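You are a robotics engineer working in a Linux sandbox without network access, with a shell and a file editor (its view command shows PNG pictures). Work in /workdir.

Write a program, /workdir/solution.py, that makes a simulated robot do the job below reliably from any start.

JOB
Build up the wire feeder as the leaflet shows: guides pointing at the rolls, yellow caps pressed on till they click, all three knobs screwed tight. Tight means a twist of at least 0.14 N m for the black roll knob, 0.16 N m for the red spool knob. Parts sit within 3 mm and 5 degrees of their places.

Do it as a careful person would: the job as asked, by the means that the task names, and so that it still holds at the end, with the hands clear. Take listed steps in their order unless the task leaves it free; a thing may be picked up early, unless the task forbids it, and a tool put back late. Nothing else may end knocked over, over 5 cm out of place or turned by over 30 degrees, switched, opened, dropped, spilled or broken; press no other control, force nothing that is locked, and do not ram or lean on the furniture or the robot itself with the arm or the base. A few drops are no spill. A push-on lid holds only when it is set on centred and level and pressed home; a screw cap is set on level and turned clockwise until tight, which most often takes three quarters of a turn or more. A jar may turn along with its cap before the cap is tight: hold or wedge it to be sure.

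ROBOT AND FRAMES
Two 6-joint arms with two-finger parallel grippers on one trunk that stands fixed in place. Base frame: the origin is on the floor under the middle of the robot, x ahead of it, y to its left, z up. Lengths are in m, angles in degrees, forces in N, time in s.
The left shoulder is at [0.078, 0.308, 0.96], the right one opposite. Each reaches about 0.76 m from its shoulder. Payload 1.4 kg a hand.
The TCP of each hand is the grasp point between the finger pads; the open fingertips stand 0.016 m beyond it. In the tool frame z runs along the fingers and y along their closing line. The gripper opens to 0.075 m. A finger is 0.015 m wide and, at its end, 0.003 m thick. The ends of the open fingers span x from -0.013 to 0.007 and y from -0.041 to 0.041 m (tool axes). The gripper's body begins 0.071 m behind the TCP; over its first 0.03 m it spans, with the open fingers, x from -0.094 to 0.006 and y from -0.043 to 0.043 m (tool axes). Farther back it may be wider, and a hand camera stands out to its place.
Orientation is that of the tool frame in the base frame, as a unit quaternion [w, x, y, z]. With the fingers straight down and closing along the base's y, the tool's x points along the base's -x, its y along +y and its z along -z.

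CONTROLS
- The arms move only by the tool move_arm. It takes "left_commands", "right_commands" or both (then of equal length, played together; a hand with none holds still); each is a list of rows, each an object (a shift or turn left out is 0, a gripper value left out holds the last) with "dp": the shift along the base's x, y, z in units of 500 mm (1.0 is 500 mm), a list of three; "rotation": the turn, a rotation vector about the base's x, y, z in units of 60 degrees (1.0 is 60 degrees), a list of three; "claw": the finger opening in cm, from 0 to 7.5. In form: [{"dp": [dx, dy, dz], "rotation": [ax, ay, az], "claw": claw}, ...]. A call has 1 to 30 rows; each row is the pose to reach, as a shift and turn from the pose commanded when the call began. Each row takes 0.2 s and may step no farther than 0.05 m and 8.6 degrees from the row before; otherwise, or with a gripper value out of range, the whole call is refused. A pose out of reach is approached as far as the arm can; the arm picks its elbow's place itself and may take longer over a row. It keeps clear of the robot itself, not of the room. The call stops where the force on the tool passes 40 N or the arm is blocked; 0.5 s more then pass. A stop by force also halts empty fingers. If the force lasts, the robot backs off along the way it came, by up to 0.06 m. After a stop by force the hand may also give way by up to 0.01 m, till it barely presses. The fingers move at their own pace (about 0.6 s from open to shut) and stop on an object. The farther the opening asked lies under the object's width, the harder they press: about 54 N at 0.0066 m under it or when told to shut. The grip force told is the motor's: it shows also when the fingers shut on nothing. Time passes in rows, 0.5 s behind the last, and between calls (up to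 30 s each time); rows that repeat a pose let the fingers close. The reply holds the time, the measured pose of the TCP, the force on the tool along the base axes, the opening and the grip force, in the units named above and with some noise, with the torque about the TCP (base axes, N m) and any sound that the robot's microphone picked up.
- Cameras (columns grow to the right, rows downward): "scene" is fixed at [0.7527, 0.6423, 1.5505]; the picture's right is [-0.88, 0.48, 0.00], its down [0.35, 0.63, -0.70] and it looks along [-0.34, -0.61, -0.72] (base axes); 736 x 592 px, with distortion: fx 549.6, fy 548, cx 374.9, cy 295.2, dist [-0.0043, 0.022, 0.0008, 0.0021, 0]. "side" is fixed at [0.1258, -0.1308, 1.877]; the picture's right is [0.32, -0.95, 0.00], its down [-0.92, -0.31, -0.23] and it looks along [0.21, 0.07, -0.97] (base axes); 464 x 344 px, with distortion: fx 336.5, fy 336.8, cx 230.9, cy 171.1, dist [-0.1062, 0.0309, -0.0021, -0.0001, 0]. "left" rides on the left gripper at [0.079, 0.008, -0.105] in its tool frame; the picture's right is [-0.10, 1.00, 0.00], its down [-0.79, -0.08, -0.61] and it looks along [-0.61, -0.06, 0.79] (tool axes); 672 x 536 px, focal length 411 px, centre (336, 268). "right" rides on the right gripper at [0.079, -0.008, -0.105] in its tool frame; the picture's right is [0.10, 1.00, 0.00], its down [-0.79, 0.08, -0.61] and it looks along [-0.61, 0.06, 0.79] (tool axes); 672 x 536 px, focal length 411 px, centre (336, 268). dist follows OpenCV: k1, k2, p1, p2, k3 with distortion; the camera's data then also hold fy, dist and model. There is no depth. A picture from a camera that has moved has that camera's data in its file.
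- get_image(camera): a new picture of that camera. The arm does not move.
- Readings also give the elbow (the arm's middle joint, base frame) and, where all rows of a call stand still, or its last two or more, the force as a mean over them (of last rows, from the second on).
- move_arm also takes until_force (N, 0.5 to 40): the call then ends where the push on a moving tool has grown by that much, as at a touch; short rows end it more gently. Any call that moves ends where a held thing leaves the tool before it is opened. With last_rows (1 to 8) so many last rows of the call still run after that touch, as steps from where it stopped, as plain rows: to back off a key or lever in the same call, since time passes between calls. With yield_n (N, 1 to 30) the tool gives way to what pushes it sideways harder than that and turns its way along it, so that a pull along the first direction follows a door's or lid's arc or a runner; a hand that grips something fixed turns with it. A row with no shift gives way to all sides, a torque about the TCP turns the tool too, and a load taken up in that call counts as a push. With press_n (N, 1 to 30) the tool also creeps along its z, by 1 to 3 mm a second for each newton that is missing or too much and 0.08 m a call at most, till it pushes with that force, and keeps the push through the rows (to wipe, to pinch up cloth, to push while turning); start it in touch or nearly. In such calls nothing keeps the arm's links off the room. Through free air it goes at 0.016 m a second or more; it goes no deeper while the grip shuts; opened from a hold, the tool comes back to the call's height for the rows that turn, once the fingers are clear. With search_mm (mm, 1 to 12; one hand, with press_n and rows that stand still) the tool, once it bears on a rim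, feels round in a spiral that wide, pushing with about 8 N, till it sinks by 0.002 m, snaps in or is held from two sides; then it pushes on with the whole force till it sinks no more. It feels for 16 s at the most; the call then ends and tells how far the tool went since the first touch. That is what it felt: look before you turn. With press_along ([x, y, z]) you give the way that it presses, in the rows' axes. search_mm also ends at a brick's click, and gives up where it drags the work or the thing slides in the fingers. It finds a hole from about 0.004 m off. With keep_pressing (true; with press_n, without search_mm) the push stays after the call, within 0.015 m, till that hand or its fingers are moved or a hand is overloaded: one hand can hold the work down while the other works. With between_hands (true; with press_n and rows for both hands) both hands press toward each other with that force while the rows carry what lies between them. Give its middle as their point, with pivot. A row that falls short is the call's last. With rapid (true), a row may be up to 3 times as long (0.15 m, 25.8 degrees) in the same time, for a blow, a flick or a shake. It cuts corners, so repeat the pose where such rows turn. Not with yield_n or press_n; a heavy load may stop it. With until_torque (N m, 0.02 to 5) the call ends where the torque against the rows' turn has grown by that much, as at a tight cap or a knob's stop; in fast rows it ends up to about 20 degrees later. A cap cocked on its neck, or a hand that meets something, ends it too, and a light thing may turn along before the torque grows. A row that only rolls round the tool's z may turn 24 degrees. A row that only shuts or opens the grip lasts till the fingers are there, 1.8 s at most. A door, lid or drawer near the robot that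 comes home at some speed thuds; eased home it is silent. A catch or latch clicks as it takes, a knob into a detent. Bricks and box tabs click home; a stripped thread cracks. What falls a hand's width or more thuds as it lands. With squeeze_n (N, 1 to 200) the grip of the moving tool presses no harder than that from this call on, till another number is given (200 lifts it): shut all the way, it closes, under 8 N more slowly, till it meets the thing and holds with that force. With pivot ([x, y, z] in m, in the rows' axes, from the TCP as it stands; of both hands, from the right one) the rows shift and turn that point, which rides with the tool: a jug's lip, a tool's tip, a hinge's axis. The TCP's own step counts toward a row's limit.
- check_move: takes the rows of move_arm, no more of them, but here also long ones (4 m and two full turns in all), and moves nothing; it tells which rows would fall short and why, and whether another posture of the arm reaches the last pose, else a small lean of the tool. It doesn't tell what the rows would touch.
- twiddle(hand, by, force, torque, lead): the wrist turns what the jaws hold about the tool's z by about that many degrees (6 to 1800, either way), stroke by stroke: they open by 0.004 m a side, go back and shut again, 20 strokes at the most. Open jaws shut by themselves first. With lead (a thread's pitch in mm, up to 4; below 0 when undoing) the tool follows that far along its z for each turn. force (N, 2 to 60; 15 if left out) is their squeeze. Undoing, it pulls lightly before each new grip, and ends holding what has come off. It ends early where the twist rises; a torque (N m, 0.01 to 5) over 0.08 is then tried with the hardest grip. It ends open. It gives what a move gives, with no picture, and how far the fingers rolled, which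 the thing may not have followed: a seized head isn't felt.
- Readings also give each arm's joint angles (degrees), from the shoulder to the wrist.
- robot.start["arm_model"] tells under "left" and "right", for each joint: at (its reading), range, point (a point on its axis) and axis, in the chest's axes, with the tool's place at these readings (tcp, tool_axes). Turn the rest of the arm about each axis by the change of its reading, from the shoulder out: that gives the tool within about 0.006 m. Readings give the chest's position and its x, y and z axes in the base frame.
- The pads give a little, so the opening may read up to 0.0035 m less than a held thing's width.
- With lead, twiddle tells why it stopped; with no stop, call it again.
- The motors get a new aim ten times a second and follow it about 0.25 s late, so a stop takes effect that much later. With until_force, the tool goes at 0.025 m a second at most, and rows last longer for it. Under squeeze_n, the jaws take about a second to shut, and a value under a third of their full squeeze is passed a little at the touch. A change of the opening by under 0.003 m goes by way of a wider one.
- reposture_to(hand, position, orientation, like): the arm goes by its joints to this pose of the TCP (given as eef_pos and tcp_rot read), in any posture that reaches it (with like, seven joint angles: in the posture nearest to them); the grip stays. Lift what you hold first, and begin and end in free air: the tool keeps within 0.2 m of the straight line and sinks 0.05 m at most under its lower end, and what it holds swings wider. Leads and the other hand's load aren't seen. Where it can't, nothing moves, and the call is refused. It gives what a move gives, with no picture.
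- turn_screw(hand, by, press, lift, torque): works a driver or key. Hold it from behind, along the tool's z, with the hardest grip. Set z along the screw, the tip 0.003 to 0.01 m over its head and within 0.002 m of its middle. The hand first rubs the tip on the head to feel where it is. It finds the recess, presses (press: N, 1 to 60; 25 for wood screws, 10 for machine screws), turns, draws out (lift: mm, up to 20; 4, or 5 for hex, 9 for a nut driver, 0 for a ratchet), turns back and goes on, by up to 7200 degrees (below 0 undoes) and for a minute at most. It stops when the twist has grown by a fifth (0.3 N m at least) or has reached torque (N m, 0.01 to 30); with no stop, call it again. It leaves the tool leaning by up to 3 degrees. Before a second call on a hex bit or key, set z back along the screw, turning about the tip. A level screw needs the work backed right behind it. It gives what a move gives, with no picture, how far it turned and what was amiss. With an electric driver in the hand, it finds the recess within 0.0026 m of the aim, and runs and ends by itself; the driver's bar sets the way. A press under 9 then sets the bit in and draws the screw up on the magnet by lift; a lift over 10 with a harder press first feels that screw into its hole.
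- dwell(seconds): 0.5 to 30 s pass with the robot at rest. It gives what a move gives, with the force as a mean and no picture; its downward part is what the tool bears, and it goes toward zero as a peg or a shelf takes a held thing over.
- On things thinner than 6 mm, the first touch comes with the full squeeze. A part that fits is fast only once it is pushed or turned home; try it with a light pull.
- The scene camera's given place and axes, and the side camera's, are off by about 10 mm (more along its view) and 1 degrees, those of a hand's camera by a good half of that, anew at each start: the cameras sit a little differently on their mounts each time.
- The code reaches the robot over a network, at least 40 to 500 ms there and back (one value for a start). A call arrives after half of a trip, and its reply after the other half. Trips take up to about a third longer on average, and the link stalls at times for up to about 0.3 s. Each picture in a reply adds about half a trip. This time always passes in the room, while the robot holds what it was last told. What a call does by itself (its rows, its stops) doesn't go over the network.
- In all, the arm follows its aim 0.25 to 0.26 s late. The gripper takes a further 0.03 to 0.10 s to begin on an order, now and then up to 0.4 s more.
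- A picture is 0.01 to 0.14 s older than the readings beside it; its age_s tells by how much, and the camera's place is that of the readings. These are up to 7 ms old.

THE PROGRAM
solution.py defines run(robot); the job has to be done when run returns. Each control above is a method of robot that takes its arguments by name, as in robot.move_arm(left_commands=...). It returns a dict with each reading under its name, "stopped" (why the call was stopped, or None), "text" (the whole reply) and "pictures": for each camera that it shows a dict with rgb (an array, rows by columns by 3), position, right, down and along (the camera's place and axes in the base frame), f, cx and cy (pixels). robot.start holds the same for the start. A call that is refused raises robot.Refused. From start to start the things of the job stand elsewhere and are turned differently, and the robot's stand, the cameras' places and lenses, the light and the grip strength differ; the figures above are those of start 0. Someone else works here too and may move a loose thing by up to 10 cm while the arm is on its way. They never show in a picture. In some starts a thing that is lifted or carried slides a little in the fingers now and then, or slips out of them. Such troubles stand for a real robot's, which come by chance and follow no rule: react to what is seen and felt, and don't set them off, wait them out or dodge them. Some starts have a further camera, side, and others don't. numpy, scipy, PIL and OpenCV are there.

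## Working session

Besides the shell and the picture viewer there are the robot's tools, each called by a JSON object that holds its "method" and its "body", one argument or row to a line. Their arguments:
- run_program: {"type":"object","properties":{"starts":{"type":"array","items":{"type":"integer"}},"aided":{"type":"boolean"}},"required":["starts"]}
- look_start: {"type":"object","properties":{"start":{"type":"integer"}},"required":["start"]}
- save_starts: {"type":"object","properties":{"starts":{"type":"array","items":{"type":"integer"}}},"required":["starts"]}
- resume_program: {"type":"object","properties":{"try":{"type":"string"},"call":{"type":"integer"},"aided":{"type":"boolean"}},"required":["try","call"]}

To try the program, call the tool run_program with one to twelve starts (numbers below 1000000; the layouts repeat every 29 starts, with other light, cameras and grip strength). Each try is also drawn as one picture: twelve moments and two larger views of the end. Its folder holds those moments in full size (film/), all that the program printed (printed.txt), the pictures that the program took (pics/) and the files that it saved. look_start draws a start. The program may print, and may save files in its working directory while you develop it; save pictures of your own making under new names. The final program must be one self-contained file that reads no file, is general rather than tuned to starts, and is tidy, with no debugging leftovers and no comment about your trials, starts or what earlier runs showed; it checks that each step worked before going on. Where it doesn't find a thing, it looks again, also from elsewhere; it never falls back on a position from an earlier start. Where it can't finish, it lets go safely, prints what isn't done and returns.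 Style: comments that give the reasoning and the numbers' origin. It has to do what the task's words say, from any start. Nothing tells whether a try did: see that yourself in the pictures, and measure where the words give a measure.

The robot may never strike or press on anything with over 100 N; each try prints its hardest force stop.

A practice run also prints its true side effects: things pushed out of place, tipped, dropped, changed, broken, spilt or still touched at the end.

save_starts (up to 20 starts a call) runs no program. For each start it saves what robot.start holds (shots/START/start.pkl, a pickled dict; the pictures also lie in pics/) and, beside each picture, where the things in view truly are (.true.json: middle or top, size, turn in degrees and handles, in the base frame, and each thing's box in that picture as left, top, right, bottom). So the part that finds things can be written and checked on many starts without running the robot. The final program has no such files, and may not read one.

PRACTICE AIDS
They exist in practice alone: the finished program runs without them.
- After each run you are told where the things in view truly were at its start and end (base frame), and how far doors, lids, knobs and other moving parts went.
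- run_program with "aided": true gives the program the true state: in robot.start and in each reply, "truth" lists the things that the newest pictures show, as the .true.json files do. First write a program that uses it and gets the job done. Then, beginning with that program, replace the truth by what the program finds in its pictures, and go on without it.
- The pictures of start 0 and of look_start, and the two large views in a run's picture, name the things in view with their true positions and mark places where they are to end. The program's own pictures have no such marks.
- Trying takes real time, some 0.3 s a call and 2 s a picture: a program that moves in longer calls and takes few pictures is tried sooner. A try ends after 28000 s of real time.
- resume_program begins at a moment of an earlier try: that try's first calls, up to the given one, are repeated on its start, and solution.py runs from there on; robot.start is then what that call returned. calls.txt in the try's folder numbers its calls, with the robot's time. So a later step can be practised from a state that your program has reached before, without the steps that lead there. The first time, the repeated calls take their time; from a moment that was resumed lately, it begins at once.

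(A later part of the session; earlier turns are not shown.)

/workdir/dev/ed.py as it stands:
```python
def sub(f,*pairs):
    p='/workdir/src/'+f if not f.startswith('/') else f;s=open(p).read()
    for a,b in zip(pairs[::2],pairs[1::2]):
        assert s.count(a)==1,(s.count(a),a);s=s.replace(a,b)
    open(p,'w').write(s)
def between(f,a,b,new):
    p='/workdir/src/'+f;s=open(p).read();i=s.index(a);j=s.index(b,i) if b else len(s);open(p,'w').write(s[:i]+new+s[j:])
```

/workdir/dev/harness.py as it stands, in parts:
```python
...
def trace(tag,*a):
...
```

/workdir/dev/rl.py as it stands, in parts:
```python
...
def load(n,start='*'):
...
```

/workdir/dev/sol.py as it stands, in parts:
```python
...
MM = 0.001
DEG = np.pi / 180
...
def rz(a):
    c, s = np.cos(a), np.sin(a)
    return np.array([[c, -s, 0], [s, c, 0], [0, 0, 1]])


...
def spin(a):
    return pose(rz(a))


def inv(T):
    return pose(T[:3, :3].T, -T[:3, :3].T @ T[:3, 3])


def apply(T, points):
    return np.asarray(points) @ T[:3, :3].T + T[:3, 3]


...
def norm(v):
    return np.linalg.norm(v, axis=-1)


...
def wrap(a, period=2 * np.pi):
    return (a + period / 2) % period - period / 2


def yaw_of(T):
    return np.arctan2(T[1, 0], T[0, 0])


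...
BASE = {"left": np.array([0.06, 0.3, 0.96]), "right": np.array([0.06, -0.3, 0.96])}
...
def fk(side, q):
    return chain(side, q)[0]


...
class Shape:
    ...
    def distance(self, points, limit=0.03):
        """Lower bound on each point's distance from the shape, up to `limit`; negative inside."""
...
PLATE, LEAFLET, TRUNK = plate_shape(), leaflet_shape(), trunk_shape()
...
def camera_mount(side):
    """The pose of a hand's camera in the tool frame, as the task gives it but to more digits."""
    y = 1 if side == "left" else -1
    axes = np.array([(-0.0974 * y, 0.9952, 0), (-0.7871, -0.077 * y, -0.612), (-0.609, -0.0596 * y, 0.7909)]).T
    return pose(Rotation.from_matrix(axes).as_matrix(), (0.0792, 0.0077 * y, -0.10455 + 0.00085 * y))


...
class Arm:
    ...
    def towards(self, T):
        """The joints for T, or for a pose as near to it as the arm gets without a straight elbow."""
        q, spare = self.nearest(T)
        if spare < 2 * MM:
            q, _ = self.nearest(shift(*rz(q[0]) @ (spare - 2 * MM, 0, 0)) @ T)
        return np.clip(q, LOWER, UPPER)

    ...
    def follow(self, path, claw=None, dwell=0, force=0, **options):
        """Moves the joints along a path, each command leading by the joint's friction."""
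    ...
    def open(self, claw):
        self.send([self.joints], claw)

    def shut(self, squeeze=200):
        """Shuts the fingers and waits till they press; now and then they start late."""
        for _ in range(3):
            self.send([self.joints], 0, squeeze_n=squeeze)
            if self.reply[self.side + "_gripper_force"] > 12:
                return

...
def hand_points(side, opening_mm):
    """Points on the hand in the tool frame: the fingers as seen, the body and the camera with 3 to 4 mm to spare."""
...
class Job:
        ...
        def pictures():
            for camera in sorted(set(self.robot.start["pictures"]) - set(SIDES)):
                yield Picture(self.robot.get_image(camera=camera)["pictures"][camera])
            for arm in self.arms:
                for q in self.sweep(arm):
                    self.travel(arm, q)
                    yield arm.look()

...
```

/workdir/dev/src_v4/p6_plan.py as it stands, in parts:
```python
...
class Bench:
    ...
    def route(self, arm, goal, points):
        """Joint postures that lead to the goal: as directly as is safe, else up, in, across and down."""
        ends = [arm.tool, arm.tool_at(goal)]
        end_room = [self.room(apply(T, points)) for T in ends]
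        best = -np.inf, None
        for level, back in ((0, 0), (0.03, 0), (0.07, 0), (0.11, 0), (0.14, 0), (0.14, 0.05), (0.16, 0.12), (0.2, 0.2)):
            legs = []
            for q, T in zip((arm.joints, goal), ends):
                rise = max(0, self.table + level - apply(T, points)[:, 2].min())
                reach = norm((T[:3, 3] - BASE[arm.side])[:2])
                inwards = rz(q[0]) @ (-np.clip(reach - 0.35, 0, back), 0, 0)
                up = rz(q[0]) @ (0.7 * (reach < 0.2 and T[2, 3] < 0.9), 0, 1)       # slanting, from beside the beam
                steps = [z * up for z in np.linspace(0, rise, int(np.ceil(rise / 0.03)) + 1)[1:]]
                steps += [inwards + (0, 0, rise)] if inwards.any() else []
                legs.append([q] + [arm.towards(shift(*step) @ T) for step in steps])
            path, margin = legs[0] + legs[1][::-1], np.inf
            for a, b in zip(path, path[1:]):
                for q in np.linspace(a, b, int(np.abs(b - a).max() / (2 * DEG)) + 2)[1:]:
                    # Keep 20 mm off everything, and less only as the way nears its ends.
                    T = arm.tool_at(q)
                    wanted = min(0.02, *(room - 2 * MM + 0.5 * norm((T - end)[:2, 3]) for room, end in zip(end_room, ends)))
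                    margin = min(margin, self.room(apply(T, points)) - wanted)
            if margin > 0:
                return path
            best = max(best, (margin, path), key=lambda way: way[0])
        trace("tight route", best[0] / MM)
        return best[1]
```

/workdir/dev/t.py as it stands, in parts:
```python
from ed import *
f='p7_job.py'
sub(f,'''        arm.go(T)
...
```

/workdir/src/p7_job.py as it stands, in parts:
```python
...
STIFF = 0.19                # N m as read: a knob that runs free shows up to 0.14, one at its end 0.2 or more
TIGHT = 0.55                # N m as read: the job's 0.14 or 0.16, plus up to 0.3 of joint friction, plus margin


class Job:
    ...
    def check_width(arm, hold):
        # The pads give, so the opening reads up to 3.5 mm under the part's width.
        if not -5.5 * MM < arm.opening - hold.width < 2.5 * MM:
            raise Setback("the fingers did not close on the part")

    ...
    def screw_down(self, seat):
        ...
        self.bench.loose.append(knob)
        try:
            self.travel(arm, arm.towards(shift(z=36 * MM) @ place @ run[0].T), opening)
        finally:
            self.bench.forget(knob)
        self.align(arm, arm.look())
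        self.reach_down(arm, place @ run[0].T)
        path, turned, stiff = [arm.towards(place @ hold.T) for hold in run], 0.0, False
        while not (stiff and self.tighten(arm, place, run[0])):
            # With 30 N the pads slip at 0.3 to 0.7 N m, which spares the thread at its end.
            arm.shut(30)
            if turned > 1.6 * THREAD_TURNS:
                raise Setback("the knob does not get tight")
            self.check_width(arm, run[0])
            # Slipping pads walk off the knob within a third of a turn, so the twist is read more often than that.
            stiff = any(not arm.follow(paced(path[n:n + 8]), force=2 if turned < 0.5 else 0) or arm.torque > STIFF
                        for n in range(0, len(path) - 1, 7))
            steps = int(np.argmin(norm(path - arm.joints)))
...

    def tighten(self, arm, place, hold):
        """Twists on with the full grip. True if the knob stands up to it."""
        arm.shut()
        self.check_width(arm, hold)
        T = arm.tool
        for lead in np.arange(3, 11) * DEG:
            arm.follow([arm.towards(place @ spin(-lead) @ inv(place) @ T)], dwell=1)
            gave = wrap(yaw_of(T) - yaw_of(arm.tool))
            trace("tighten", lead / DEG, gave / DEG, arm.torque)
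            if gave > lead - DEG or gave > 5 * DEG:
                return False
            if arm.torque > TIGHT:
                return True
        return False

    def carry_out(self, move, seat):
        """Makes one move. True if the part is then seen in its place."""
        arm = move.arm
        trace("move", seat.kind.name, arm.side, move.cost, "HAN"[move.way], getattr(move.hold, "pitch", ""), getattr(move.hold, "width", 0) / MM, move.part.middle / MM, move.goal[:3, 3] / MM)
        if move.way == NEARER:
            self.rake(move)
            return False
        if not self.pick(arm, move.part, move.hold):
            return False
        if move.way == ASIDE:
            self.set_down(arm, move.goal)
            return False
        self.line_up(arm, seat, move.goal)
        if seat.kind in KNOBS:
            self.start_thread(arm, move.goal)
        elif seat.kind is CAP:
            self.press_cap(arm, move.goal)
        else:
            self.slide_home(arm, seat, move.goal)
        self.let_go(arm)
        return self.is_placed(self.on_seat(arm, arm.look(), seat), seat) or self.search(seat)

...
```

```bash
cd /workdir; cat > dev/tg.py <<'E'
import glob,re,sys
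for f in sorted(sum((glob.glob(f'/workdir/runs/{r}_start*/out.txt') for r in sys.argv[1:]),[])):
    L=[l.split() for l in open(f)];cur=[];last=None;out=[];hd=''
    def flush(y):
        global cur
        if cur:
            d=(last[0]-y)%360
            out.append((hd,last[1],last[2],d,cur));cur=[]
    for w in L:
        if len(w)<4: continue
        if w[3]=='turning': hd=f'{w[4][0]}{w[5]}/{w[6]}@{w[0]}'
        if w[3]=='turned' and w[4]!='None':
            y=float(w[5][1:]);flush(y);last=(y,w[7],w[9])
        if w[3]=='tighten': cur.append((float(w[5]),float(w[6])))
        if w[3]=='done' and 'knob' in w and 'None' not in w: flush(float(w[-2].strip(',')))
    seen={}
    for hd,t,tq,d,c in out:
        seen[hd]=seen.get(hd,0)+1
        if seen[hd]<=3: print(f.split('/')[3],hd,'n',sum(o[0]==hd for o in out),'turned',t,'tq',tq,'moved',int(d) if d<350 else int(d-360),' '.join(f'{g:.1f}:{q:.2f}' for g,q in c))
E
python dev/tg.py 022
```

```text
022_start16 r29/10@789s n 1 turned 5.85 tq 0.31 moved 4 1.1:0.32 2.3:0.30 3.2:0.34 3.4:0.44 3.8:0.61
022_start16 r29/10@1114s n 2 turned 5.85 tq 0.32 moved 8 1.3:0.33 2.3:0.32 3.3:0.31 4.0:0.32 5.7:0.30
022_start16 r29/10@1114s n 2 turned 5.99 tq 0.34 moved 0 1.0:0.34 1.8:0.42 2.6:0.42 3.3:0.53 4.2:0.52 4.7:0.60
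022_start16 l18/30@1787s n 1 turned 5.89 tq 0.53 moved 0 0.2:0.77
022_start18 r29/10@713s n 2 turned 5.85 tq 0.29 moved 5 1.4:0.32 2.3:0.27 3.6:0.29 4.3:0.31 4.9:0.33 5.3:0.52
022_start18 r29/10@713s n 2 turned 5.97 tq 0.61 moved 0 0.5:0.43 0.7:0.63
022_start18 r29/10@1046s n 2 turned 5.85 tq 0.26 moved 10 1.5:0.30 2.7:0.24 3.8:0.29 4.2:0.27 5.8:0.29
022_start18 r29/10@1046s n 2 turned 5.99 tq 0.25 moved 0 0.4:0.51 0.6:0.65
022_start18 l29/10@1749s n 1 turned 5.83 tq 0.44 moved 0 0.5:0.47 1.0:0.64
022_start19 l29/10@731s n 1 turned 5.85 tq 0.38 moved 0 0.4:0.47 0.6:0.61
022_start19 l23/25@1086s n 2 turned 5.83 tq 0.26 moved 9 2.0:0.31
022_start19 l23/25@1086s n 2 turned 5.95 tq 0.54 moved 0 0.2:0.65
022_start19 l29/10@1955s n 1 turned 5.85 tq 0.34 moved 0 0.1:0.53 0.5:0.78
022_start21 r29/10@672s n 6 turned 5.85 tq 0.27 moved 8 1.9:0.28 2.8:0.31 3.9:0.28 4.7:0.31 5.7:0.31
022_start21 r29/10@672s n 6 turned 5.97 tq 0.57 moved 0 1.4:0.37 2.1:0.38 3.1:0.39 3.8:0.47 4.5:0.53 5.1:0.56
022_start21 r29/10@672s n 6 turned 6.09 tq 0.53 moved 0 1.4:0.30 2.5:0.35 3.0:0.39 3.7:0.45 4.6:0.51 5.3:0.62
022_start21 r29/10@1021s n 2 turned 0.12 tq 0.37 moved 0 1.3:0.35 2.3:0.40 3.1:0.42 3.9:0.46 4.5:0.48 5.2:0.52
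022_start21 r29/10@1021s n 2 turned 0.23 tq 0.43 moved 0 1.1:0.39 2.1:0.39 3.0:0.42 3.8:0.47 4.3:0.51 4.9:0.57
022_start21 r29/10@1167s n 2 turned 5.85 tq 0.21 moved 8 1.6:0.25 2.8:0.31 3.8:0.31 4.7:0.30 5.6:0.32
022_start21 r29/10@1167s n 2 turned 5.99 tq 0.52 moved -1 0.4:0.50 0.9:0.63
022_start21 l29/10@1800s n 2 turned 5.85 tq 0.35 moved 5 0.9:0.37 1.9:0.36 3.0:0.37 4.2:0.34 5.0:0.34 5.7:0.47
022_start21 l29/10@1800s n 2 turned 5.97 tq 0.53 moved 0 0.4:0.44 0.4:0.65
022_start24 r29/10@925s n 7 turned 5.85 tq 0.34 moved 0 0.4:0.46 1.7:0.50 2.3:0.49 4.1:0.36 4.9:0.43 5.9:0.46
022_start24 r29/10@925s n 7 turned 5.97 tq 0.50 moved 0 0.4:0.52 0.9:0.54 2.2:0.51 3.9:0.34 4.8:0.37 5.7:0.41
022_start24 r29/10@925s n 7 turned 6.09 tq 0.56 moved 0 0.4:0.52 1.2:0.52 2.6:0.46 4.0:0.32 5.3:0.38
022_start24 r29/10@1416s n 32 turned 5.85 tq 0.24 moved 10 1.4:0.29 2.6:0.30 3.2:0.31 4.4:0.32 5.3:0.28
022_start24 r29/10@1416s n 32 turned 5.97 tq 0.46 moved 0 0.4:0.45 1.6:0.43 2.6:0.45 3.3:0.47 4.4:0.51 4.9:0.53 5.7:0.62
022_start24 r29/10@1416s n 32 turned 6.09 tq 0.43 moved 0 0.6:0.47 1.9:0.40 2.8:0.44 3.7:0.45 4.5:0.43 5.2:0.55
022_start24 r29/10@2290s n 5 turned 9.66 tq 0.41 moved 0 0.3:0.50 2.1:0.37 2.9:0.40 3.6:0.43 4.4:0.47 5.0:0.53
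022_start24 r29/10@2290s n 5 turned 0.12 tq 0.45 moved 0 0.7:0.43 2.3:0.32 2.9:0.42 3.9:0.42 4.6:0.51 5.2:0.48
022_start24 r29/10@2290s n 5 turned 0.23 tq 0.43 moved 0 0.5:0.49 1.9:0.41 2.8:0.43 3.6:0.43 4.3:0.48 5.3:0.46
022_start24 l17/55@3025s n 2 turned 5.87 tq 0.37 moved 7 2.3:0.35
022_start24 l17/55@3025s n 2 turned 6.01 tq 0.45 moved 0 -0.1:1.24
022_start25 r29/10@778s n 2 turned 5.85 tq 0.26 moved 7 1.7:0.30 2.6:0.30 3.8:0.33 4.5:0.28 5.7:0.29
022_start25 r29/10@778s n 2 turned 6.12 tq 0.25 moved 0 0.3:0.55 0.6:0.66
022_start25 r29/10@1102s n 2 turned 5.85 tq 0.24 moved 9 1.2:0.28 2.3:0.29 3.1:0.31 4.6:0.31 5.3:0.30
022_start25 r29/10@1102s n 2 turned 6.12 tq 0.23 moved 0 0.3:0.53 0.6:0.61
022_start25 l19/25@1948s n 1 turned 5.87 tq 0.46 moved 0 0.1:0.72
022_start26 r29/10@807s n 2 turned 5.85 tq 0.27 moved 6 1.4:0.29 2.7:0.30 3.3:0.28 4.6:0.28 5.2:0.27
022_start26 r29/10@807s n 2 turned 5.97 tq 0.46 moved 0 0.4:0.52 0.8:0.63
022_start26 r29/10@1197s n 10 turned 5.85 tq 0.25 moved 12 1.6:0.22 2.6:0.26 3.7:0.28 4.8:0.29 5.4:0.29
022_start26 r29/10@1197s n 10 turned 5.97 tq 0.43 moved 0 0.4:0.47 1.2:0.54 3.4:0.29 4.9:0.25 5.8:0.28
022_start26 r29/10@1197s n 10 turned 6.11 tq 0.46 moved 0 0.4:0.42 1.3:0.47 2.5:0.51 4.8:0.25 5.6:0.27
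022_start26 l23/30@2090s n 2 turned 5.83 tq 0.25 moved 15 2.0:0.26
022_start26 l23/30@2090s n 2 turned 5.97 tq 0.57 moved 0 0.4:0.75
022_start30 r29/10@809s n 2 turned 5.85 tq 0.30 moved 11 1.6:0.26 2.5:0.31 3.7:0.32 4.2:0.29 5.6:0.31
022_start30 r29/10@809s n 2 turned 5.97 tq 0.45 moved 0 0.4:0.52 1.0:0.57
022_start30 r29/10@1167s n 2 turned 5.85 tq 0.32 moved 6 1.4:0.29 2.4:0.30 3.4:0.27 4.5:0.31 4.9:0.39 5.0:0.54
022_start30 r29/10@1167s n 2 turned 5.99 tq 0.43 moved 0 0.4:0.52 0.8:0.62
022_start30 l29/10@1974s n 1 turned 5.83 tq 0.43 moved -1 0.2:0.50 0.6:0.61
022_start32 r29/10@676s n 1 turned 5.85 tq 0.29 moved 7 1.2:0.27 2.3:0.29 3.3:0.36 4.2:0.31 5.3:0.34
022_start32 r29/10@952s n 1 turned 0.14 tq 0.29 moved -1 0.2:0.54 0.5:0.63
022_start32 r29/10@1083s n 4 turned 5.85 tq 0.26 moved 13 1.7:0.22 2.8:0.27 3.6:0.30 4.6:0.27 5.4:0.29
022_start32 r29/10@1083s n 4 turned 5.97 tq 0.59 moved 0 0.8:0.42 1.7:0.40 3.7:0.26 4.5:0.30 5.1:0.37
022_start32 r29/10@1083s n 4 turned 6.09 tq 0.48 moved 0 0.5:0.46 1.4:0.51 3.0:0.35 4.5:0.32 5.2:0.36
022_start32 l21/25@1716s n 1 turned 5.83 tq 0.44 moved 0 0.7:0.56
022_start34 r29/10@744s n 5 turned 5.85 tq 0.31 moved 7 1.5:0.30 2.3:0.31 3.5:0.34 4.5:0.30 5.8:0.32
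022_start34 r29/10@744s n 5 turned 5.97 tq 0.36 moved 0 1.3:0.33 2.2:0.36 2.9:0.41 3.8:0.45 4.5:0.54 5.3:0.57
022_start34 r29/10@744s n 5 turned 6.09 tq 0.42 moved 0 1.2:0.33 1.9:0.36 3.0:0.42 3.8:0.49 4.5:0.52 5.1:0.56
022_start34 r29/10@1183s n 32 turned 5.85 tq 0.28 moved 9 1.5:0.29 2.5:0.25 3.8:0.29 4.6:0.32 5.9:0.33
022_start34 r29/10@1183s n 32 turned 5.97 tq 0.41 moved 0 1.9:0.22 2.9:0.30 3.6:0.31 4.3:0.31 5.2:0.36
022_start34 r29/10@1183s n 32 turned 6.09 tq 0.39 moved 0 2.1:0.22
022_start34 r29/10@1993s n 81 turned 9.62 tq 0.41 moved 0 1.3:0.37 2.9:0.26 3.6:0.30 4.6:0.32 5.3:0.39
022_start34 r29/10@1993s n 81 turned 0.14 tq 0.34 moved 0 1.5:0.29 2.8:0.28 3.8:0.33 4.2:0.33 5.0:0.41 5.9:0.48
022_start34 r29/10@1993s n 81 turned 0.25 tq 0.40 moved 0 1.9:0.21 2.7:0.28 3.3:0.30 4.1:0.38 5.0:0.44
022_start34 r29/10@3309s n 21 turned 9.70 tq 0.47 moved 0 1.7:0.25 2.8:0.29 3.4:0.36 4.3:0.38 5.3:0.41
022_start34 r29/10@3309s n 21 turned 0.12 tq 0.35 moved 0 2.0:0.21 2.7:0.24 3.9:0.30 4.4:0.36 5.2:0.38
022_start34 r29/10@3309s n 21 turned 0.23 tq 0.39 moved 0 1.6:0.22 2.7:0.28 3.6:0.31 4.2:0.30 5.2:0.44
022_start34 l19/35@4059s n 1 turned 5.87 tq 0.52 moved 0 1.1:0.54 1.7:0.52 2.5:0.67
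022_start39 l29/10@743s n 1 turned 5.85 tq 0.30 moved 5 1.1:0.29 2.2:0.29 3.1:0.35 4.3:0.34 4.4:0.47 4.5:0.62
022_start39 l29/10@1150s n 2 turned 5.85 tq 0.28 moved 11 1.3:0.30 2.4:0.30 3.4:0.30 4.2:0.31 5.3:0.30
022_start39 l29/10@1150s n 2 turned 5.97 tq 0.37 moved 0 1.0:0.36 1.8:0.41 2.5:0.46 3.3:0.51 4.0:0.55 4.7:0.61
022_start39 l29/10@1770s n 2 turned 5.85 tq 0.32 moved 9 1.6:0.35 2.0:0.34 3.1:0.33 4.2:0.38 5.1:0.33
022_start39 l29/10@1770s n 2 turned 5.97 tq 0.52 moved 0 0.7:0.41 1.7:0.44 2.2:0.50 3.0:0.54 3.6:0.66
022_start42 r29/10@888s n 1 turned 5.85 tq 0.31 moved 4 1.2:0.34 2.2:0.29 2.8:0.40 3.1:0.56
022_start42 r29/10@1244s n 1 turned 5.85 tq 0.31 moved 4 1.2:0.31 2.3:0.30 3.5:0.31 3.9:0.45 4.2:0.58
022_start42 l21/35@2051s n 2 turned 5.83 tq 0.26 moved 12 2.4:0.27
022_start42 l21/35@2051s n 2 turned 5.97 tq 0.40 moved 0 -0.1:0.88
```

```bash
cd /workdir; grep -n -B3 -A8 "not found within" runs/022_start34/out.txt | cut -c1-200; grep -n "stock" runs/022_*/out.txt; grep -n -B4 -A4 "!! move_arm [a-z]" runs/022_start24/out.txt | cut -c1-220; grep -c "OOR" runs/022_*/out.txt
```

```text
246-1088s c541 p68 align 0.86 564 [0.0 0.8 -0.2]
247-1088s c541 p68 on seat black roll knob 0.76 138 [0.2 0.3 1.4 -0.1 -0.0 -0.5]
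248-1088s c541 p68 done black roll knob ([0.473, -0.069, 0.813], 108.0, 0)
249:black roll knob: the part is not found within reach
250-1118s c556 p71 move black roll knob left 3.14 H 40 26.00 [448.8 333.2 750.3] [474.4 -142.2 801.2]
251-1138s c560 p72 close 0 0.76 [1.0 0.8 1.5 0.1 0.2 -0.0]
252-1138s c560 p72 settle [3.4 1.3 -2.8 -0.2 0.4 -0.4] True
253-1141s c561 p72 settle [-0.4 -1.0 0.4 0.1 -0.9 -0.5] True
254-1144s c562 p72 settle [2.2 0.6 0.9 -0.2 0.6 0.1] False
255-1144s c563 p72 shut 24.70 26.00 [0.9 0.8 1.2 -0.1 0.4 0.2]
256-1158s c569 p73 held 0.93 [0.3 -0.0 -0.1 0.1 -0.6 -0.1]
257-1158s c569 p73 align 0.85 251 [0.0 1.0 -1.4]
runs/022_start16/out.txt:6:218s c126 p29 stock 16
runs/022_start18/out.txt:6:229s c125 p28 stock 16
runs/022_start19/out.txt:6:244s c125 p28 stock 16
runs/022_start21/out.txt:6:220s c124 p28 stock 16
runs/022_start24/out.txt:6:248s c125 p28 stock 16
runs/022_start25/out.txt:6:218s c126 p28 stock 16
runs/022_start26/out.txt:6:266s c126 p28 stock 16
runs/022_start30/out.txt:6:262s c125 p28 stock 16
runs/022_start32/out.txt:6:218s c125 p28 stock 17 ('white inlet guide', 1)
runs/022_start34/out.txt:6:235s c125 p28 stock 16
runs/022_start39/out.txt:6:212s c125 p28 stock 16
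runs/022_start42/out.txt:6:273s c125 p28 stock 16
776-2932s c1460 p119 shut 32.80 35.00 [-2.4 -1.4 -0.9 0.1 0.1 0.2]
777-2945s c1466 p120 held 0.76 [0.7 -0.5 1.3 -0.2 -0.1 -0.3]
778-2945s c1466 p120 align 0.80 44 [0.6 -1.1 -1.9]
779-2945s c1466 p120 over [-1.7 -0.4 -0.6 0.6 -0.1 -0.4] F [-0.2 -0.7 2.1] tz 0.07 lead [0.4 1.4 0.9 -1.6 -0.6 -0.6] true z67 y-15 t1
780:2948s c1467 p120 !! move_arm stopped in row 8 (right hand): the force on the tool passed its limit at 40 N (the readings are from after the None 
781-2949s c1468 p120 peck [-0.7 -0.6 3.0 0.6 -0.3 0.1] F [-0.2 -0.8 0.3] tz 0.04 lead [0.0 0.0 -0.0 -0.0 0.0 -0.0] true z61 y-15 t1 [0.0 0.0]
782-2952s c1469 p120 peck [-0.9 4.3 1.8 0.6 -1.2 1.1] F [-6.3 -3.0 4.2] tz 0.00 lead [-0.0 2.6 0.0 -0.1 -0.3 0.0] true z61 y-14 t1 [-2.4 2.2]
783-2952s c1470 p121 held 0.72 [0.1 0.0 0.1 0.0 0.0 -0.4]
784-2952s c1470 p121 align 0.94 32 [0.8 -0.3 -1.3]
runs/022_start16/out.txt:0
runs/022_start18/out.txt:0
runs/022_start19/out.txt:0
runs/022_start21/out.txt:0
runs/022_start24/out.txt:0
runs/022_start25/out.txt:0
runs/022_start26/out.txt:0
runs/022_start30/out.txt:0
runs/022_start32/out.txt:0
runs/022_start34/out.txt:0
runs/022_start39/out.txt:13
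runs/022_start42/out.txt:0
```

```bash
cd /workdir/dev; python - <<'E'
import pickle,numpy as np
np.set_printoptions(precision=1,suppress=True,linewidth=200)
L=pickle.load(open('/workdir/runs/022_start39/log.pkl','rb'))
on=False
for e in L:
    if e.get('n') and 520<=e['n']<=529 or e.get('n') and 556<=e['n']<=566:
        on=True
        o=e.get('o')
        print(e['n'],e['kind'],e.get('refused') or (o['left_eef_pos'],o['left_joint angles'],[l for l in o['text'].split('\n') if 'reach' in l]))
    elif e.get('n'): on=False
    elif on and e.get('tag')=='sent': print('   q',np.degrees(e['q']),'cmd',np.degrees(e['cmd']))
E
```

```text
Traceback (most recent call last):
  File "<stdin>", line 9, in <module>
KeyError: 'left_eef_pos'
```

```bash
cd /workdir/dev; cat > ar.py <<'E'
import pickle,numpy as np,sys
np.set_printoptions(precision=1,suppress=True,linewidth=200)
run,side,a,b=sys.argv[1:5]
L=pickle.load(open(f'/workdir/runs/{run}/log.pkl','rb'))
on=False
for e in L:
    if e.get('n') and int(a)<=e['n']<=int(b):
        on=True
        o=e.get('o')
        print(e['n'],e['kind'],e.get('refused') or (o.get(side+'_eef_pos'),o.get(side+'_joint angles'),[l[:260] for l in o['text'].split('\n') if 'reach' in l]))
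    elif e.get('n'): on=False
    elif on and e.get('tag')=='sent': print('   q',np.degrees(e['q']),'cmd',np.degrees(e['cmd']))
E
python ar.py 022_start39 left 521 529; python ar.py 022_start39 left 556 572; sed -n 257,275p ../runs/022_start39/out.txt | cut -c1-200
```

```text
521 reposture_to ([0.4184, 0.3173, 0.8593], [-5.0, 25.7, 0.0, 99.8, 56.9, 100.1, 89.8], [])
522 move_arm ([0.2121, 0.4892, 0.8922], [-48.0, 30.3, 0.0, 96.3, 79.1, 98.0, 12.6], [])
523 move_arm ([0.111, 0.4644, 0.8212], [-62.1, 32.7, 0.0, 118.2, 62.1, 97.2, -14.8], ["left hand out of reach, approached as far as the arm can: row 10 (row 10: the arm would meet the robot's body; short by 0.009 m and 0.0 degrees)"])
524 reposture_to ([0.1108, 0.4649, 0.8211], [-62.2, 32.7, 0.0, 118.2, 62.1, 97.2, -14.8], [])
   q [ 62.2  32.7  28.2 -27.9   7.2 -14.8] cmd [ 62.1  32.7  28.2 -27.9   7.2 -14.8]
525 reposture_to ([0.1108, 0.4649, 0.8211], [-62.2, 32.7, 0.0, 118.2, 62.1, 97.3, -14.8], [])
526 move_arm ([0.1101, 0.4635, 0.821], [-62.1, 32.7, 0.0, 118.4, 62.0, 97.2, -14.9], ["left hand out of reach, approached as far as the arm can: row 2 (row 2: the arm would meet the robot's body; short by 0.005 m and 1.0 degrees)"])
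527 reposture_to ([0.11, 0.4636, 0.8211], [-62.2, 32.7, 0.0, 118.4, 62.1, 97.2, -14.8], [])
   q [ 62.2  32.7  28.4 -27.9   7.2 -14.8] cmd [ 62.1  32.7  28.4 -28.    7.2 -14.9]
528 reposture_to ([0.11, 0.4636, 0.8211], [-62.2, 32.7, 0.0, 118.4, 62.1, 97.2, -14.8], [])
529 move_arm ([0.1101, 0.4634, 0.821], [-62.1, 32.7, 0.0, 118.4, 62.1, 97.2, -14.8], ["left hand out of reach, approached as far as the arm can: row 1 (row 1: the arm would meet the robot's body; short by 0.004 m and 1.0 degrees)"])
556 move_arm ([0.1056, 0.4579, 0.8099], [-63.1, 33.6, 0.0, 120.4, 59.1, 97.1, -13.6], ["left hand out of reach, approached as far as the arm can: row 1 (row 1: the arm would meet the robot's body; short by 0.004 m and 2.0 degrees)"])
557 reposture_to it found no way there; nothing moved
   q [ 63.1  33.6  30.4 -30.9   7.1 -13.6] cmd [ 63.1  33.6  30.4 -30.9   7.1 -13.6]
558 reposture_to it found no way there; nothing moved
559 move_arm ([0.1057, 0.4609, 0.8056], [-74.6, 33.2, 0.0, 120.1, 57.6, 89.1, -1.4], [])
   q [ 74.6  33.2  30.1 -32.4  -0.9  -1.4] cmd [ 75.5  35.4  28.8 -32.   -1.9  -0. ]
560 reposture_to ([0.1054, 0.46, 0.8031], [-75.1, 34.2, 0.0, 119.8, 57.6, 88.9, -0.9], [])
561 move_arm ([0.1037, 0.4516, 0.7968], [-75.1, 36.0, 0.0, 120.7, 56.9, 88.7, -0.8], [])
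   q [ 75.1  36.   30.7 -33.1  -1.3  -0.8] cmd [ 75.5  37.2  31.1 -34.   -1.9  -0. ]
562 get_image (None, None, [])
563 move_arm ([0.1036, 0.4559, 0.7978], [-74.9, 34.9, 0.0, 120.7, 56.4, 89.3, -0.9], [])
   q [ 74.9  34.9  30.7 -33.6  -0.7  -0.9] cmd [ 75.   33.6  30.6 -33.6  -0.7  -0.9]
564 move_arm ([0.104, 0.4597, 0.7698], [-75.5, 41.3, 0.0, 119.1, 52.4, 88.8, -1.3], [])
   q [ 75.5  41.3  29.1 -37.6  -1.2  -1.3] cmd [ 75.7  42.   28.6 -38.4  -1.8  -2. ]
565 move_arm ([0.104, 0.457, 0.7699], [-75.3, 41.7, 0.0, 119.1, 52.9, 88.8, -1.2], [])
   q [ 75.3  41.7  29.1 -37.1  -1.2  -1.2] cmd [ 75.4  42.7  29.2 -37.   -1.2  -1.2]
566 move_arm ([0.104, 0.4572, 0.77], [-75.3, 41.7, 0.0, 119.1, 52.9, 88.8, -1.2], [])
   q [ 75.3  41.7  29.1 -37.1  -1.2  -1.2] cmd [ 75.2  41.6  29.1 -37.2  -1.2  -1.2]
567 move_arm ([0.1033, 0.4529, 0.7888], [-75.2, 38.1, 0.0, 119.9, 56.1, 88.8, -1.1], [])
   q [ 75.2  38.1  29.9 -33.9  -1.2  -1.1] cmd [ 75.2  36.6  30.  -32.6  -1.2  -1.2]
568 move_arm ([0.1032, 0.4538, 0.7917], [-75.3, 37.4, 0.0, 119.9, 56.5, 88.8, -1.2], [])
   q [ 75.3  37.4  29.9 -33.5  -1.2  -1.2] cmd [ 75.3  35.9  30.  -32.3  -1.2  -1.2]
569 reposture_to ([0.1032, 0.4538, 0.7917], [-75.3, 37.4, 0.0, 120.0, 56.5, 88.8, -1.2], [])
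570 move_arm ([0.1535, 0.534, 0.7862], [-52.5, 45.7, 0.0, 103.1, 60.7, 105.9, -32.5], [])
   q [ 52.5  45.7  13.1 -29.3  15.9 -32.5] cmd [ 52.1  46.9  13.8 -30.2  16.9 -33.3]
571 reposture_to ([0.1535, 0.5341, 0.7858], [-52.5, 45.7, 0.0, 103.2, 60.5, 105.9, -32.5], [])
572 move_arm ([0.1565, 0.538, 0.7814], [-52.5, 46.4, 0.0, 102.6, 59.6, 106.0, -32.5], [])
   q [ 52.5  46.4  12.6 -30.4  16.  -32.5] cmd [ 52.1  47.6  11.8 -31.   16.9 -32.9]
1067s c557 p71 move black roll knob left 7.20 A -30 26.00 [96.0 462.3 750.5] [146.2 542.7 737.5]
1067s c558 p71 !! refused reposture_to it found no way there; nothing moved
1079s c562 p72 close 0 0.70 [-0.1 2.0 -0.6 -0.0 -0.1 -0.0]
1079s c562 p72 settle [4.2 -1.3 2.4 -0.1 0.5 0.1] True
1081s c563 p72 settle [0.9 -0.4 0.5 -0.6 -0.9 0.1] True
1084s c564 p72 settle [-2.4 0.3 -0.9 0.1 -0.1 -0.1] False
1085s c565 p72 settle [-1.5 -0.4 0.3 0.0 0.4 0.1] False
1086s c566 p72 shut 24.80 26.00 [-0.9 -0.2 0.5 0.1 0.6 0.0]
1105s c577 p73 close 0 0.71 [0.0 -3.2 0.7 0.0 -0.0 0.0]
1105s c577 p73 move black roll knob left 0.72 H 0 26.00 [143.5 540.9 749.0] [469.2 268.6 799.5]
1114s c582 p74 close 0 0.62 [-0.2 1.4 1.3 0.2 0.3 -0.0]
1114s c582 p74 settle [2.7 -1.4 -0.0 0.4 0.6 -0.4] True
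1116s c583 p74 settle [1.7 -0.9 -0.0 0.4 0.3 -0.2] True
1119s c584 p74 settle [1.8 -0.7 0.6 0.2 0.4 -0.2] False
1120s c585 p74 shut 24.40 26.00 [1.7 -1.0 0.9 0.1 0.4 -0.1]
1134s c592 p75 held 0.62 [0.1 0.3 -0.6 -0.4 0.1 0.1]
1134s c592 p75 align 0.81 322 [0.1 -0.5 -0.3]
1134s c592 p75 over [-0.1 -2.6 -1.5 0.5 0.1 -0.4] F [0.4 -0.3 1.5] tz -0.06 lead [0.5 1.3 0.9 -0.8 0.9 0.8] true z39 y-75 t0
1136s c593 p75 peck [0.2 -0.7 -2.8 1.2 -0.3 -0.0] F [-2.6 1.2 4.0] tz -0.02 lead [-0.0 1.9 0.1 0.1 0.3 0.1] true z28 y-75 t0 [0.0 0.0]
```

```bash
cd /workdir/dev; python - <<'E'
from sol import *
np.set_printoptions(precision=1,suppress=True,linewidth=200)
for q in ([62.1,32.7,28.2,-27.9,7.2,-14.8],[63.1,33.6,30.4,-30.9,7.1,-13.6],[75.5,35.4,28.8,-32,-1.9,0],[75.5,37.2,31.1,-34,-1.9,0],[75,33.6,30.6,-33.6,-.7,-.9],[75.4,42.7,29.2,-37,-1.2,-1.2]):
    T=fk('left',np.array(q)*DEG);P=hand_points('left',42);W=apply(T,P);d=TRUNK.distance(W,0.1);i=d.argmin()
    print(q,d[i]*1e3,P[i]*1e3,W[i]*1e3,'cam',apply(T@camera_mount('left'),(0,0,0))*1e3)
E
sed -n 1,40p e6.py
```

```text
[62.1, 32.7, 28.2, -27.9, 7.2, -14.8] 5.0689967804213865 [  6.5 -24.   16.4] [118.2 437.1 812. ] cam [ 95.9 467.1 951. ]
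[63.1, 33.6, 30.4, -30.9, 7.1, -13.6] 3.908328757494084 [  6.5 -26.5   1.4] [121.1 435.9 813.4] cam [ 91.8 459.7 940.1]
[75.5, 35.4, 28.8, -32, -1.9, 0] 15.915724449603431 [  6.5 -26.    4.4] [130.9 447.9 801.4] cam [ 93.7 452.8 930.6]
[75.5, 37.2, 31.1, -34, -1.9, 0] 10.61506162632908 [  6.5 -28.5 -10.6] [131.4 442.  804.4] cam [ 91.4 443.8 921.2]
[75, 33.6, 30.6, -33.6, -0.7, -0.9] 14.072780920765638 [  6.5 -26.    4.4] [127.4 446.1 801. ] cam [ 90.6 448.4 930.4]
[75.4, 42.7, 29.2, -37, -1.2, -1.2] 1.829869641674975 [ 88.9  -4.4 -93.4] [ 98.1 433.8 895.4] cam [ 89.9 450.3 898. ]
def row(T,T0): return dict(dp=((T-T0)[:3,3]/.5).tolist(),rotation=(rotvec(T[:3,:3]@T0[:3,:3].T)/(60*DEG)).tolist())
def work(self):
    kn=[t for t in self.robot.start['truth'] if t['name']=='red spool knob'][0]['centre'];arm,R_=self.arms
    for a in self.arms: a.restate(a.q);self.park(a)
    rg=np.random.default_rng(int(abs(kn[0]*1e4+self.robot.start['left_eef_pos'][0]*1e5)));res=[]
    for sw in (-20,20,60,100):
        self.travel(arm,np.array([sw,20,10,-30,0,0])*DEG,0.042);T0=fk('left',arm.command)
        n=0
        while n<250:
            b=(sw+rg.uniform(-22,22))*DEG;r=rg.uniform(.12,.36);p=np.r_[BASE['left'][:2]+r*np.array([np.cos(b),np.sin(b)]),rg.choice([.755,rg.uniform(.755,.86),rg.uniform(.755,.98)])]
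            T=pose(leaning(b+rg.uniform(-115,115)*DEG,rg.uniform(-50,35)),p);q,sp=ik('left',T)
            if (q<LOWER).any() or (q>UPPER+np.array([0,0,20,0,0,0])*DEG).any(): continue
            d=TRUNK.distance(apply(T,hand_points('left',42)),0.1).min()
            if d<0.001 or d>0.07: continue
            O=shift(*rz(q[0])@(.1,0,0))@T
            o=self.robot.check_move(left_commands=[row(O,T0),row(T,T0)]);res.append((T,q,d,o['text']));n+=1
    _pickle.dump(res,open('res.pkl','wb'))
Job.work=work
```

```bash
cd /workdir/dev; python - <<'E'
import pickle,glob,numpy as np
for f in sorted(glob.glob('/workdir/runs/02[12]_*/log.pkl')):
    L=pickle.load(open(f,'rb'))
    print(f.split('/')[3],[round(np.percentile([e['o'][s+'_gripper_force'] for e in L if 'o' in e and s+'_gripper_force' in e['o']],98),1) for s in('left','right')],end='; ')
E
python - <<'E'
from ed import *
import os;os.chdir('/workdir/dev')
sub('p7_job.py',
'''TIGHT = 0.55                # N m as read: the job's 0.14 or 0.16, plus up to 0.3 of joint friction, plus margin
''','''TIGHT = 0.36                # N m as read: the job's 0.14 or 0.16, plus that 0.14 of joint friction, plus margin
''',
'''        while not (stiff and self.tighten(arm, place, run[0])):
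''','''        margins = iter((0.12, 0.06))     # to be sure; but a weak grip slips before it reads that much
        while not (stiff and self.tighten(arm, place, run[0], TIGHT + next(margins, 0))):
''')
between('p7_job.py','    def tighten(','    def carry_out(','''    def tighten(self, arm, place, hold, torque):
        """Twists on with the full grip, a degree at a time. True if the knob stands up to that torque."""
        arm.shut()
        self.check_width(arm, hold)
        T = arm.tool
        for lead in np.arange(3, 22) * DEG:     # a knob that has grown stiff has about 15 degrees to go
            arm.follow([arm.towards(place @ spin(-lead) @ inv(place) @ T)], dwell=1)
            trace("tighten", lead / DEG, wrap(yaw_of(T) - yaw_of(arm.tool)) / DEG, arm.torque)
            if arm.torque > torque:
                return True
        return False

''')
sub('p6_plan.py',
'''                rise = max(0, self.table + level - apply(T, points)[:, 2].min())
                reach = norm((T[:3, 3] - BASE[arm.side])[:2])
''','''                reach = norm((T[:3, 3] - BASE[arm.side])[:2])
                beside_beam = reach < 0.2 and T[2, 3] < 0.9     # the hand leaves such a place slanting outwards
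                rise = max(0.06 * beside_beam, self.table + level - apply(T, points)[:, 2].min())
''',
'''                up = rz(q[0]) @ (0.7 * (reach < 0.2 and T[2, 3] < 0.9), 0, 1)       # slanting, from beside the beam
''','''                up = rz(q[0]) @ (0.7 * beside_beam, 0, 1)
''')
E
grep -n -A32 "def screw_down" ../src/p7_job.py
```

```text
021_start1 [np.float64(58.9), np.float64(59.3)]; 021_start10 [np.float64(60.4), np.float64(0.2)]; 021_start13 [np.float64(53.3), np.float64(53.2)]; 021_start2 [np.float64(57.3), np.float64(57.2)]; 021_start20 [np.float64(51.4), np.float64(51.1)]; 021_start23 [np.float64(54.1), np.float64(54.4)]; 021_start27 [np.float64(60.1), np.float64(60.3)]; 021_start28 [np.float64(56.3), np.float64(56.1)]; 021_start3 [np.float64(0.3), np.float64(53.4)]; 021_start4 [np.float64(55.3), np.float64(55.3)]; 021_start5 [np.float64(56.4), np.float64(56.7)]; 021_start8 [np.float64(58.2), np.float64(0.3)]; 022_start16 [np.float64(51.1), np.float64(51.4)]; 022_start18 [np.float64(57.2), np.float64(57.4)]; 022_start19 [np.float64(54.3), np.float64(54.2)]; 022_start21 [np.float64(58.2), np.float64(58.4)]; 022_start24 [np.float64(52.0), np.float64(52.4)]; 022_start25 [np.float64(57.2), np.float64(57.4)]; 022_start26 [np.float64(56.1), np.float64(56.3)]; 022_start30 [np.float64(59.3), np.float64(59.3)]; 022_start32 [np.float64(53.2), np.float64(53.3)]; 022_start34 [np.float64(56.8), np.float64(57.5)]; 022_start39 [np.float64(60.5), np.float64(0.2)]; 022_start42 [np.float64(53.2), np.float64(53.4)]; 534:    def screw_down(self, seat):
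535-        """Turns a knob clockwise, stroke by stroke, till it is tight."""
536-        arm, run = self.turning_plan(seat)
537-        trace("turning", arm.side, len(run), run[0].pitch)
538-        place, opening = shift(*self.bench.seated(seat)[:3, 3]), run[0].width + TURNING_GAP
539-        knob = Sighting(1, seat.kind, self.bench.seated(seat, seat.mouth), 0)
540-        self.bench.loose.append(knob)
541-        try:
542-            self.travel(arm, arm.towards(shift(z=36 * MM) @ place @ run[0].T), opening)
543-        finally:
544-            self.bench.forget(knob)
545-        self.align(arm, arm.look())
546-        self.reach_down(arm, place @ run[0].T)
547-        path, turned, stiff = [arm.towards(place @ hold.T) for hold in run], 0.0, False
548-        margins = iter((0.12, 0.06))     # to be sure; but a weak grip slips before it reads that much
549-        while not (stiff and self.tighten(arm, place, run[0], TIGHT + next(margins, 0))):
550-            # With 30 N the pads slip at 0.3 to 0.7 N m, which spares the thread at its end.
551-            arm.shut(30)
552-            if turned > 1.6 * THREAD_TURNS:
553-                raise Setback("the knob does not get tight")
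554-            self.check_width(arm, run[0])
555-            # Slipping pads walk off the knob within a third of a turn, so the twist is read more often than that.
556-            stiff = any(not arm.follow(paced(path[n:n + 8]), force=2 if turned < 0.5 else 0) or arm.torque > STIFF
557-                        for n in range(0, len(path) - 1, 7))
558-            steps = int(np.argmin(norm(path - arm.joints)))
559-            turned += max(steps, 3) * TURNING_STEP / 360
560-            trace("turned", seat, turned, stiff, arm.torque, arm.opening / MM, apply(inv(place) @ arm.tool, (0, 0, 9 * MM)) / MM)
561-            self.check_width(arm, run[0])
562-            arm.open(opening)
563-            arm.follow(paced([arm.joints, *path[steps::-1]]))
564-            arm.restate(arm.command)
565-            if self.settle(arm, place @ run[0].T, 4 * MM) > 8 * MM:
566-                raise Setback("the fingers do not get round the part")
```

```bash
cd /workdir/dev; python - <<'E'
from ed import *
sub('p7_job.py','# to be sure; but a weak grip slips before it reads that much','# to be sure; but pads that sit badly slip before they read that much')
E
cat > ../src/p0_head.py <<'E'
"""Builds up the wire feeder in the order of its leaflet.

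The parts fit with a play of under a millimetre, while the arms are soft and truly lie
millimetres and degrees from their readings. So everything is measured against the feeder:

1. Edge models of the fingers, the plate and the parts are fitted to the pictures.
2. Each arm is calibrated on views of the plate, and then takes stock of the parts.
3. A part is looked at from close by, picked up, measured in the hand, pecked into the mouth
   of its seat and slid home. Caps are pressed till they click, knobs turned till they are tight.
4. Each step is checked by sight, grip, sound or torque. After a setback the part is sought anew.

Units are m, radians and N, unless a comment or a factor MM or DEG says otherwise.
Poses are 4 x 4 matrices.
"""
E
python build.py harness.py; python -m pyflakes sol.py 2>&1 | head; python plantest.py 0 10 2>&1 | tail -20
```

```text
python3.13: No module named pyflakes
10 r52>l0 l5 l10 l35 l5 l10 l0 l50>l5 l50>l5[l10:196] l-30>l5[l10:196] l0 l25 l5 l20 l5 l54>l0[l10:196] 62s
```

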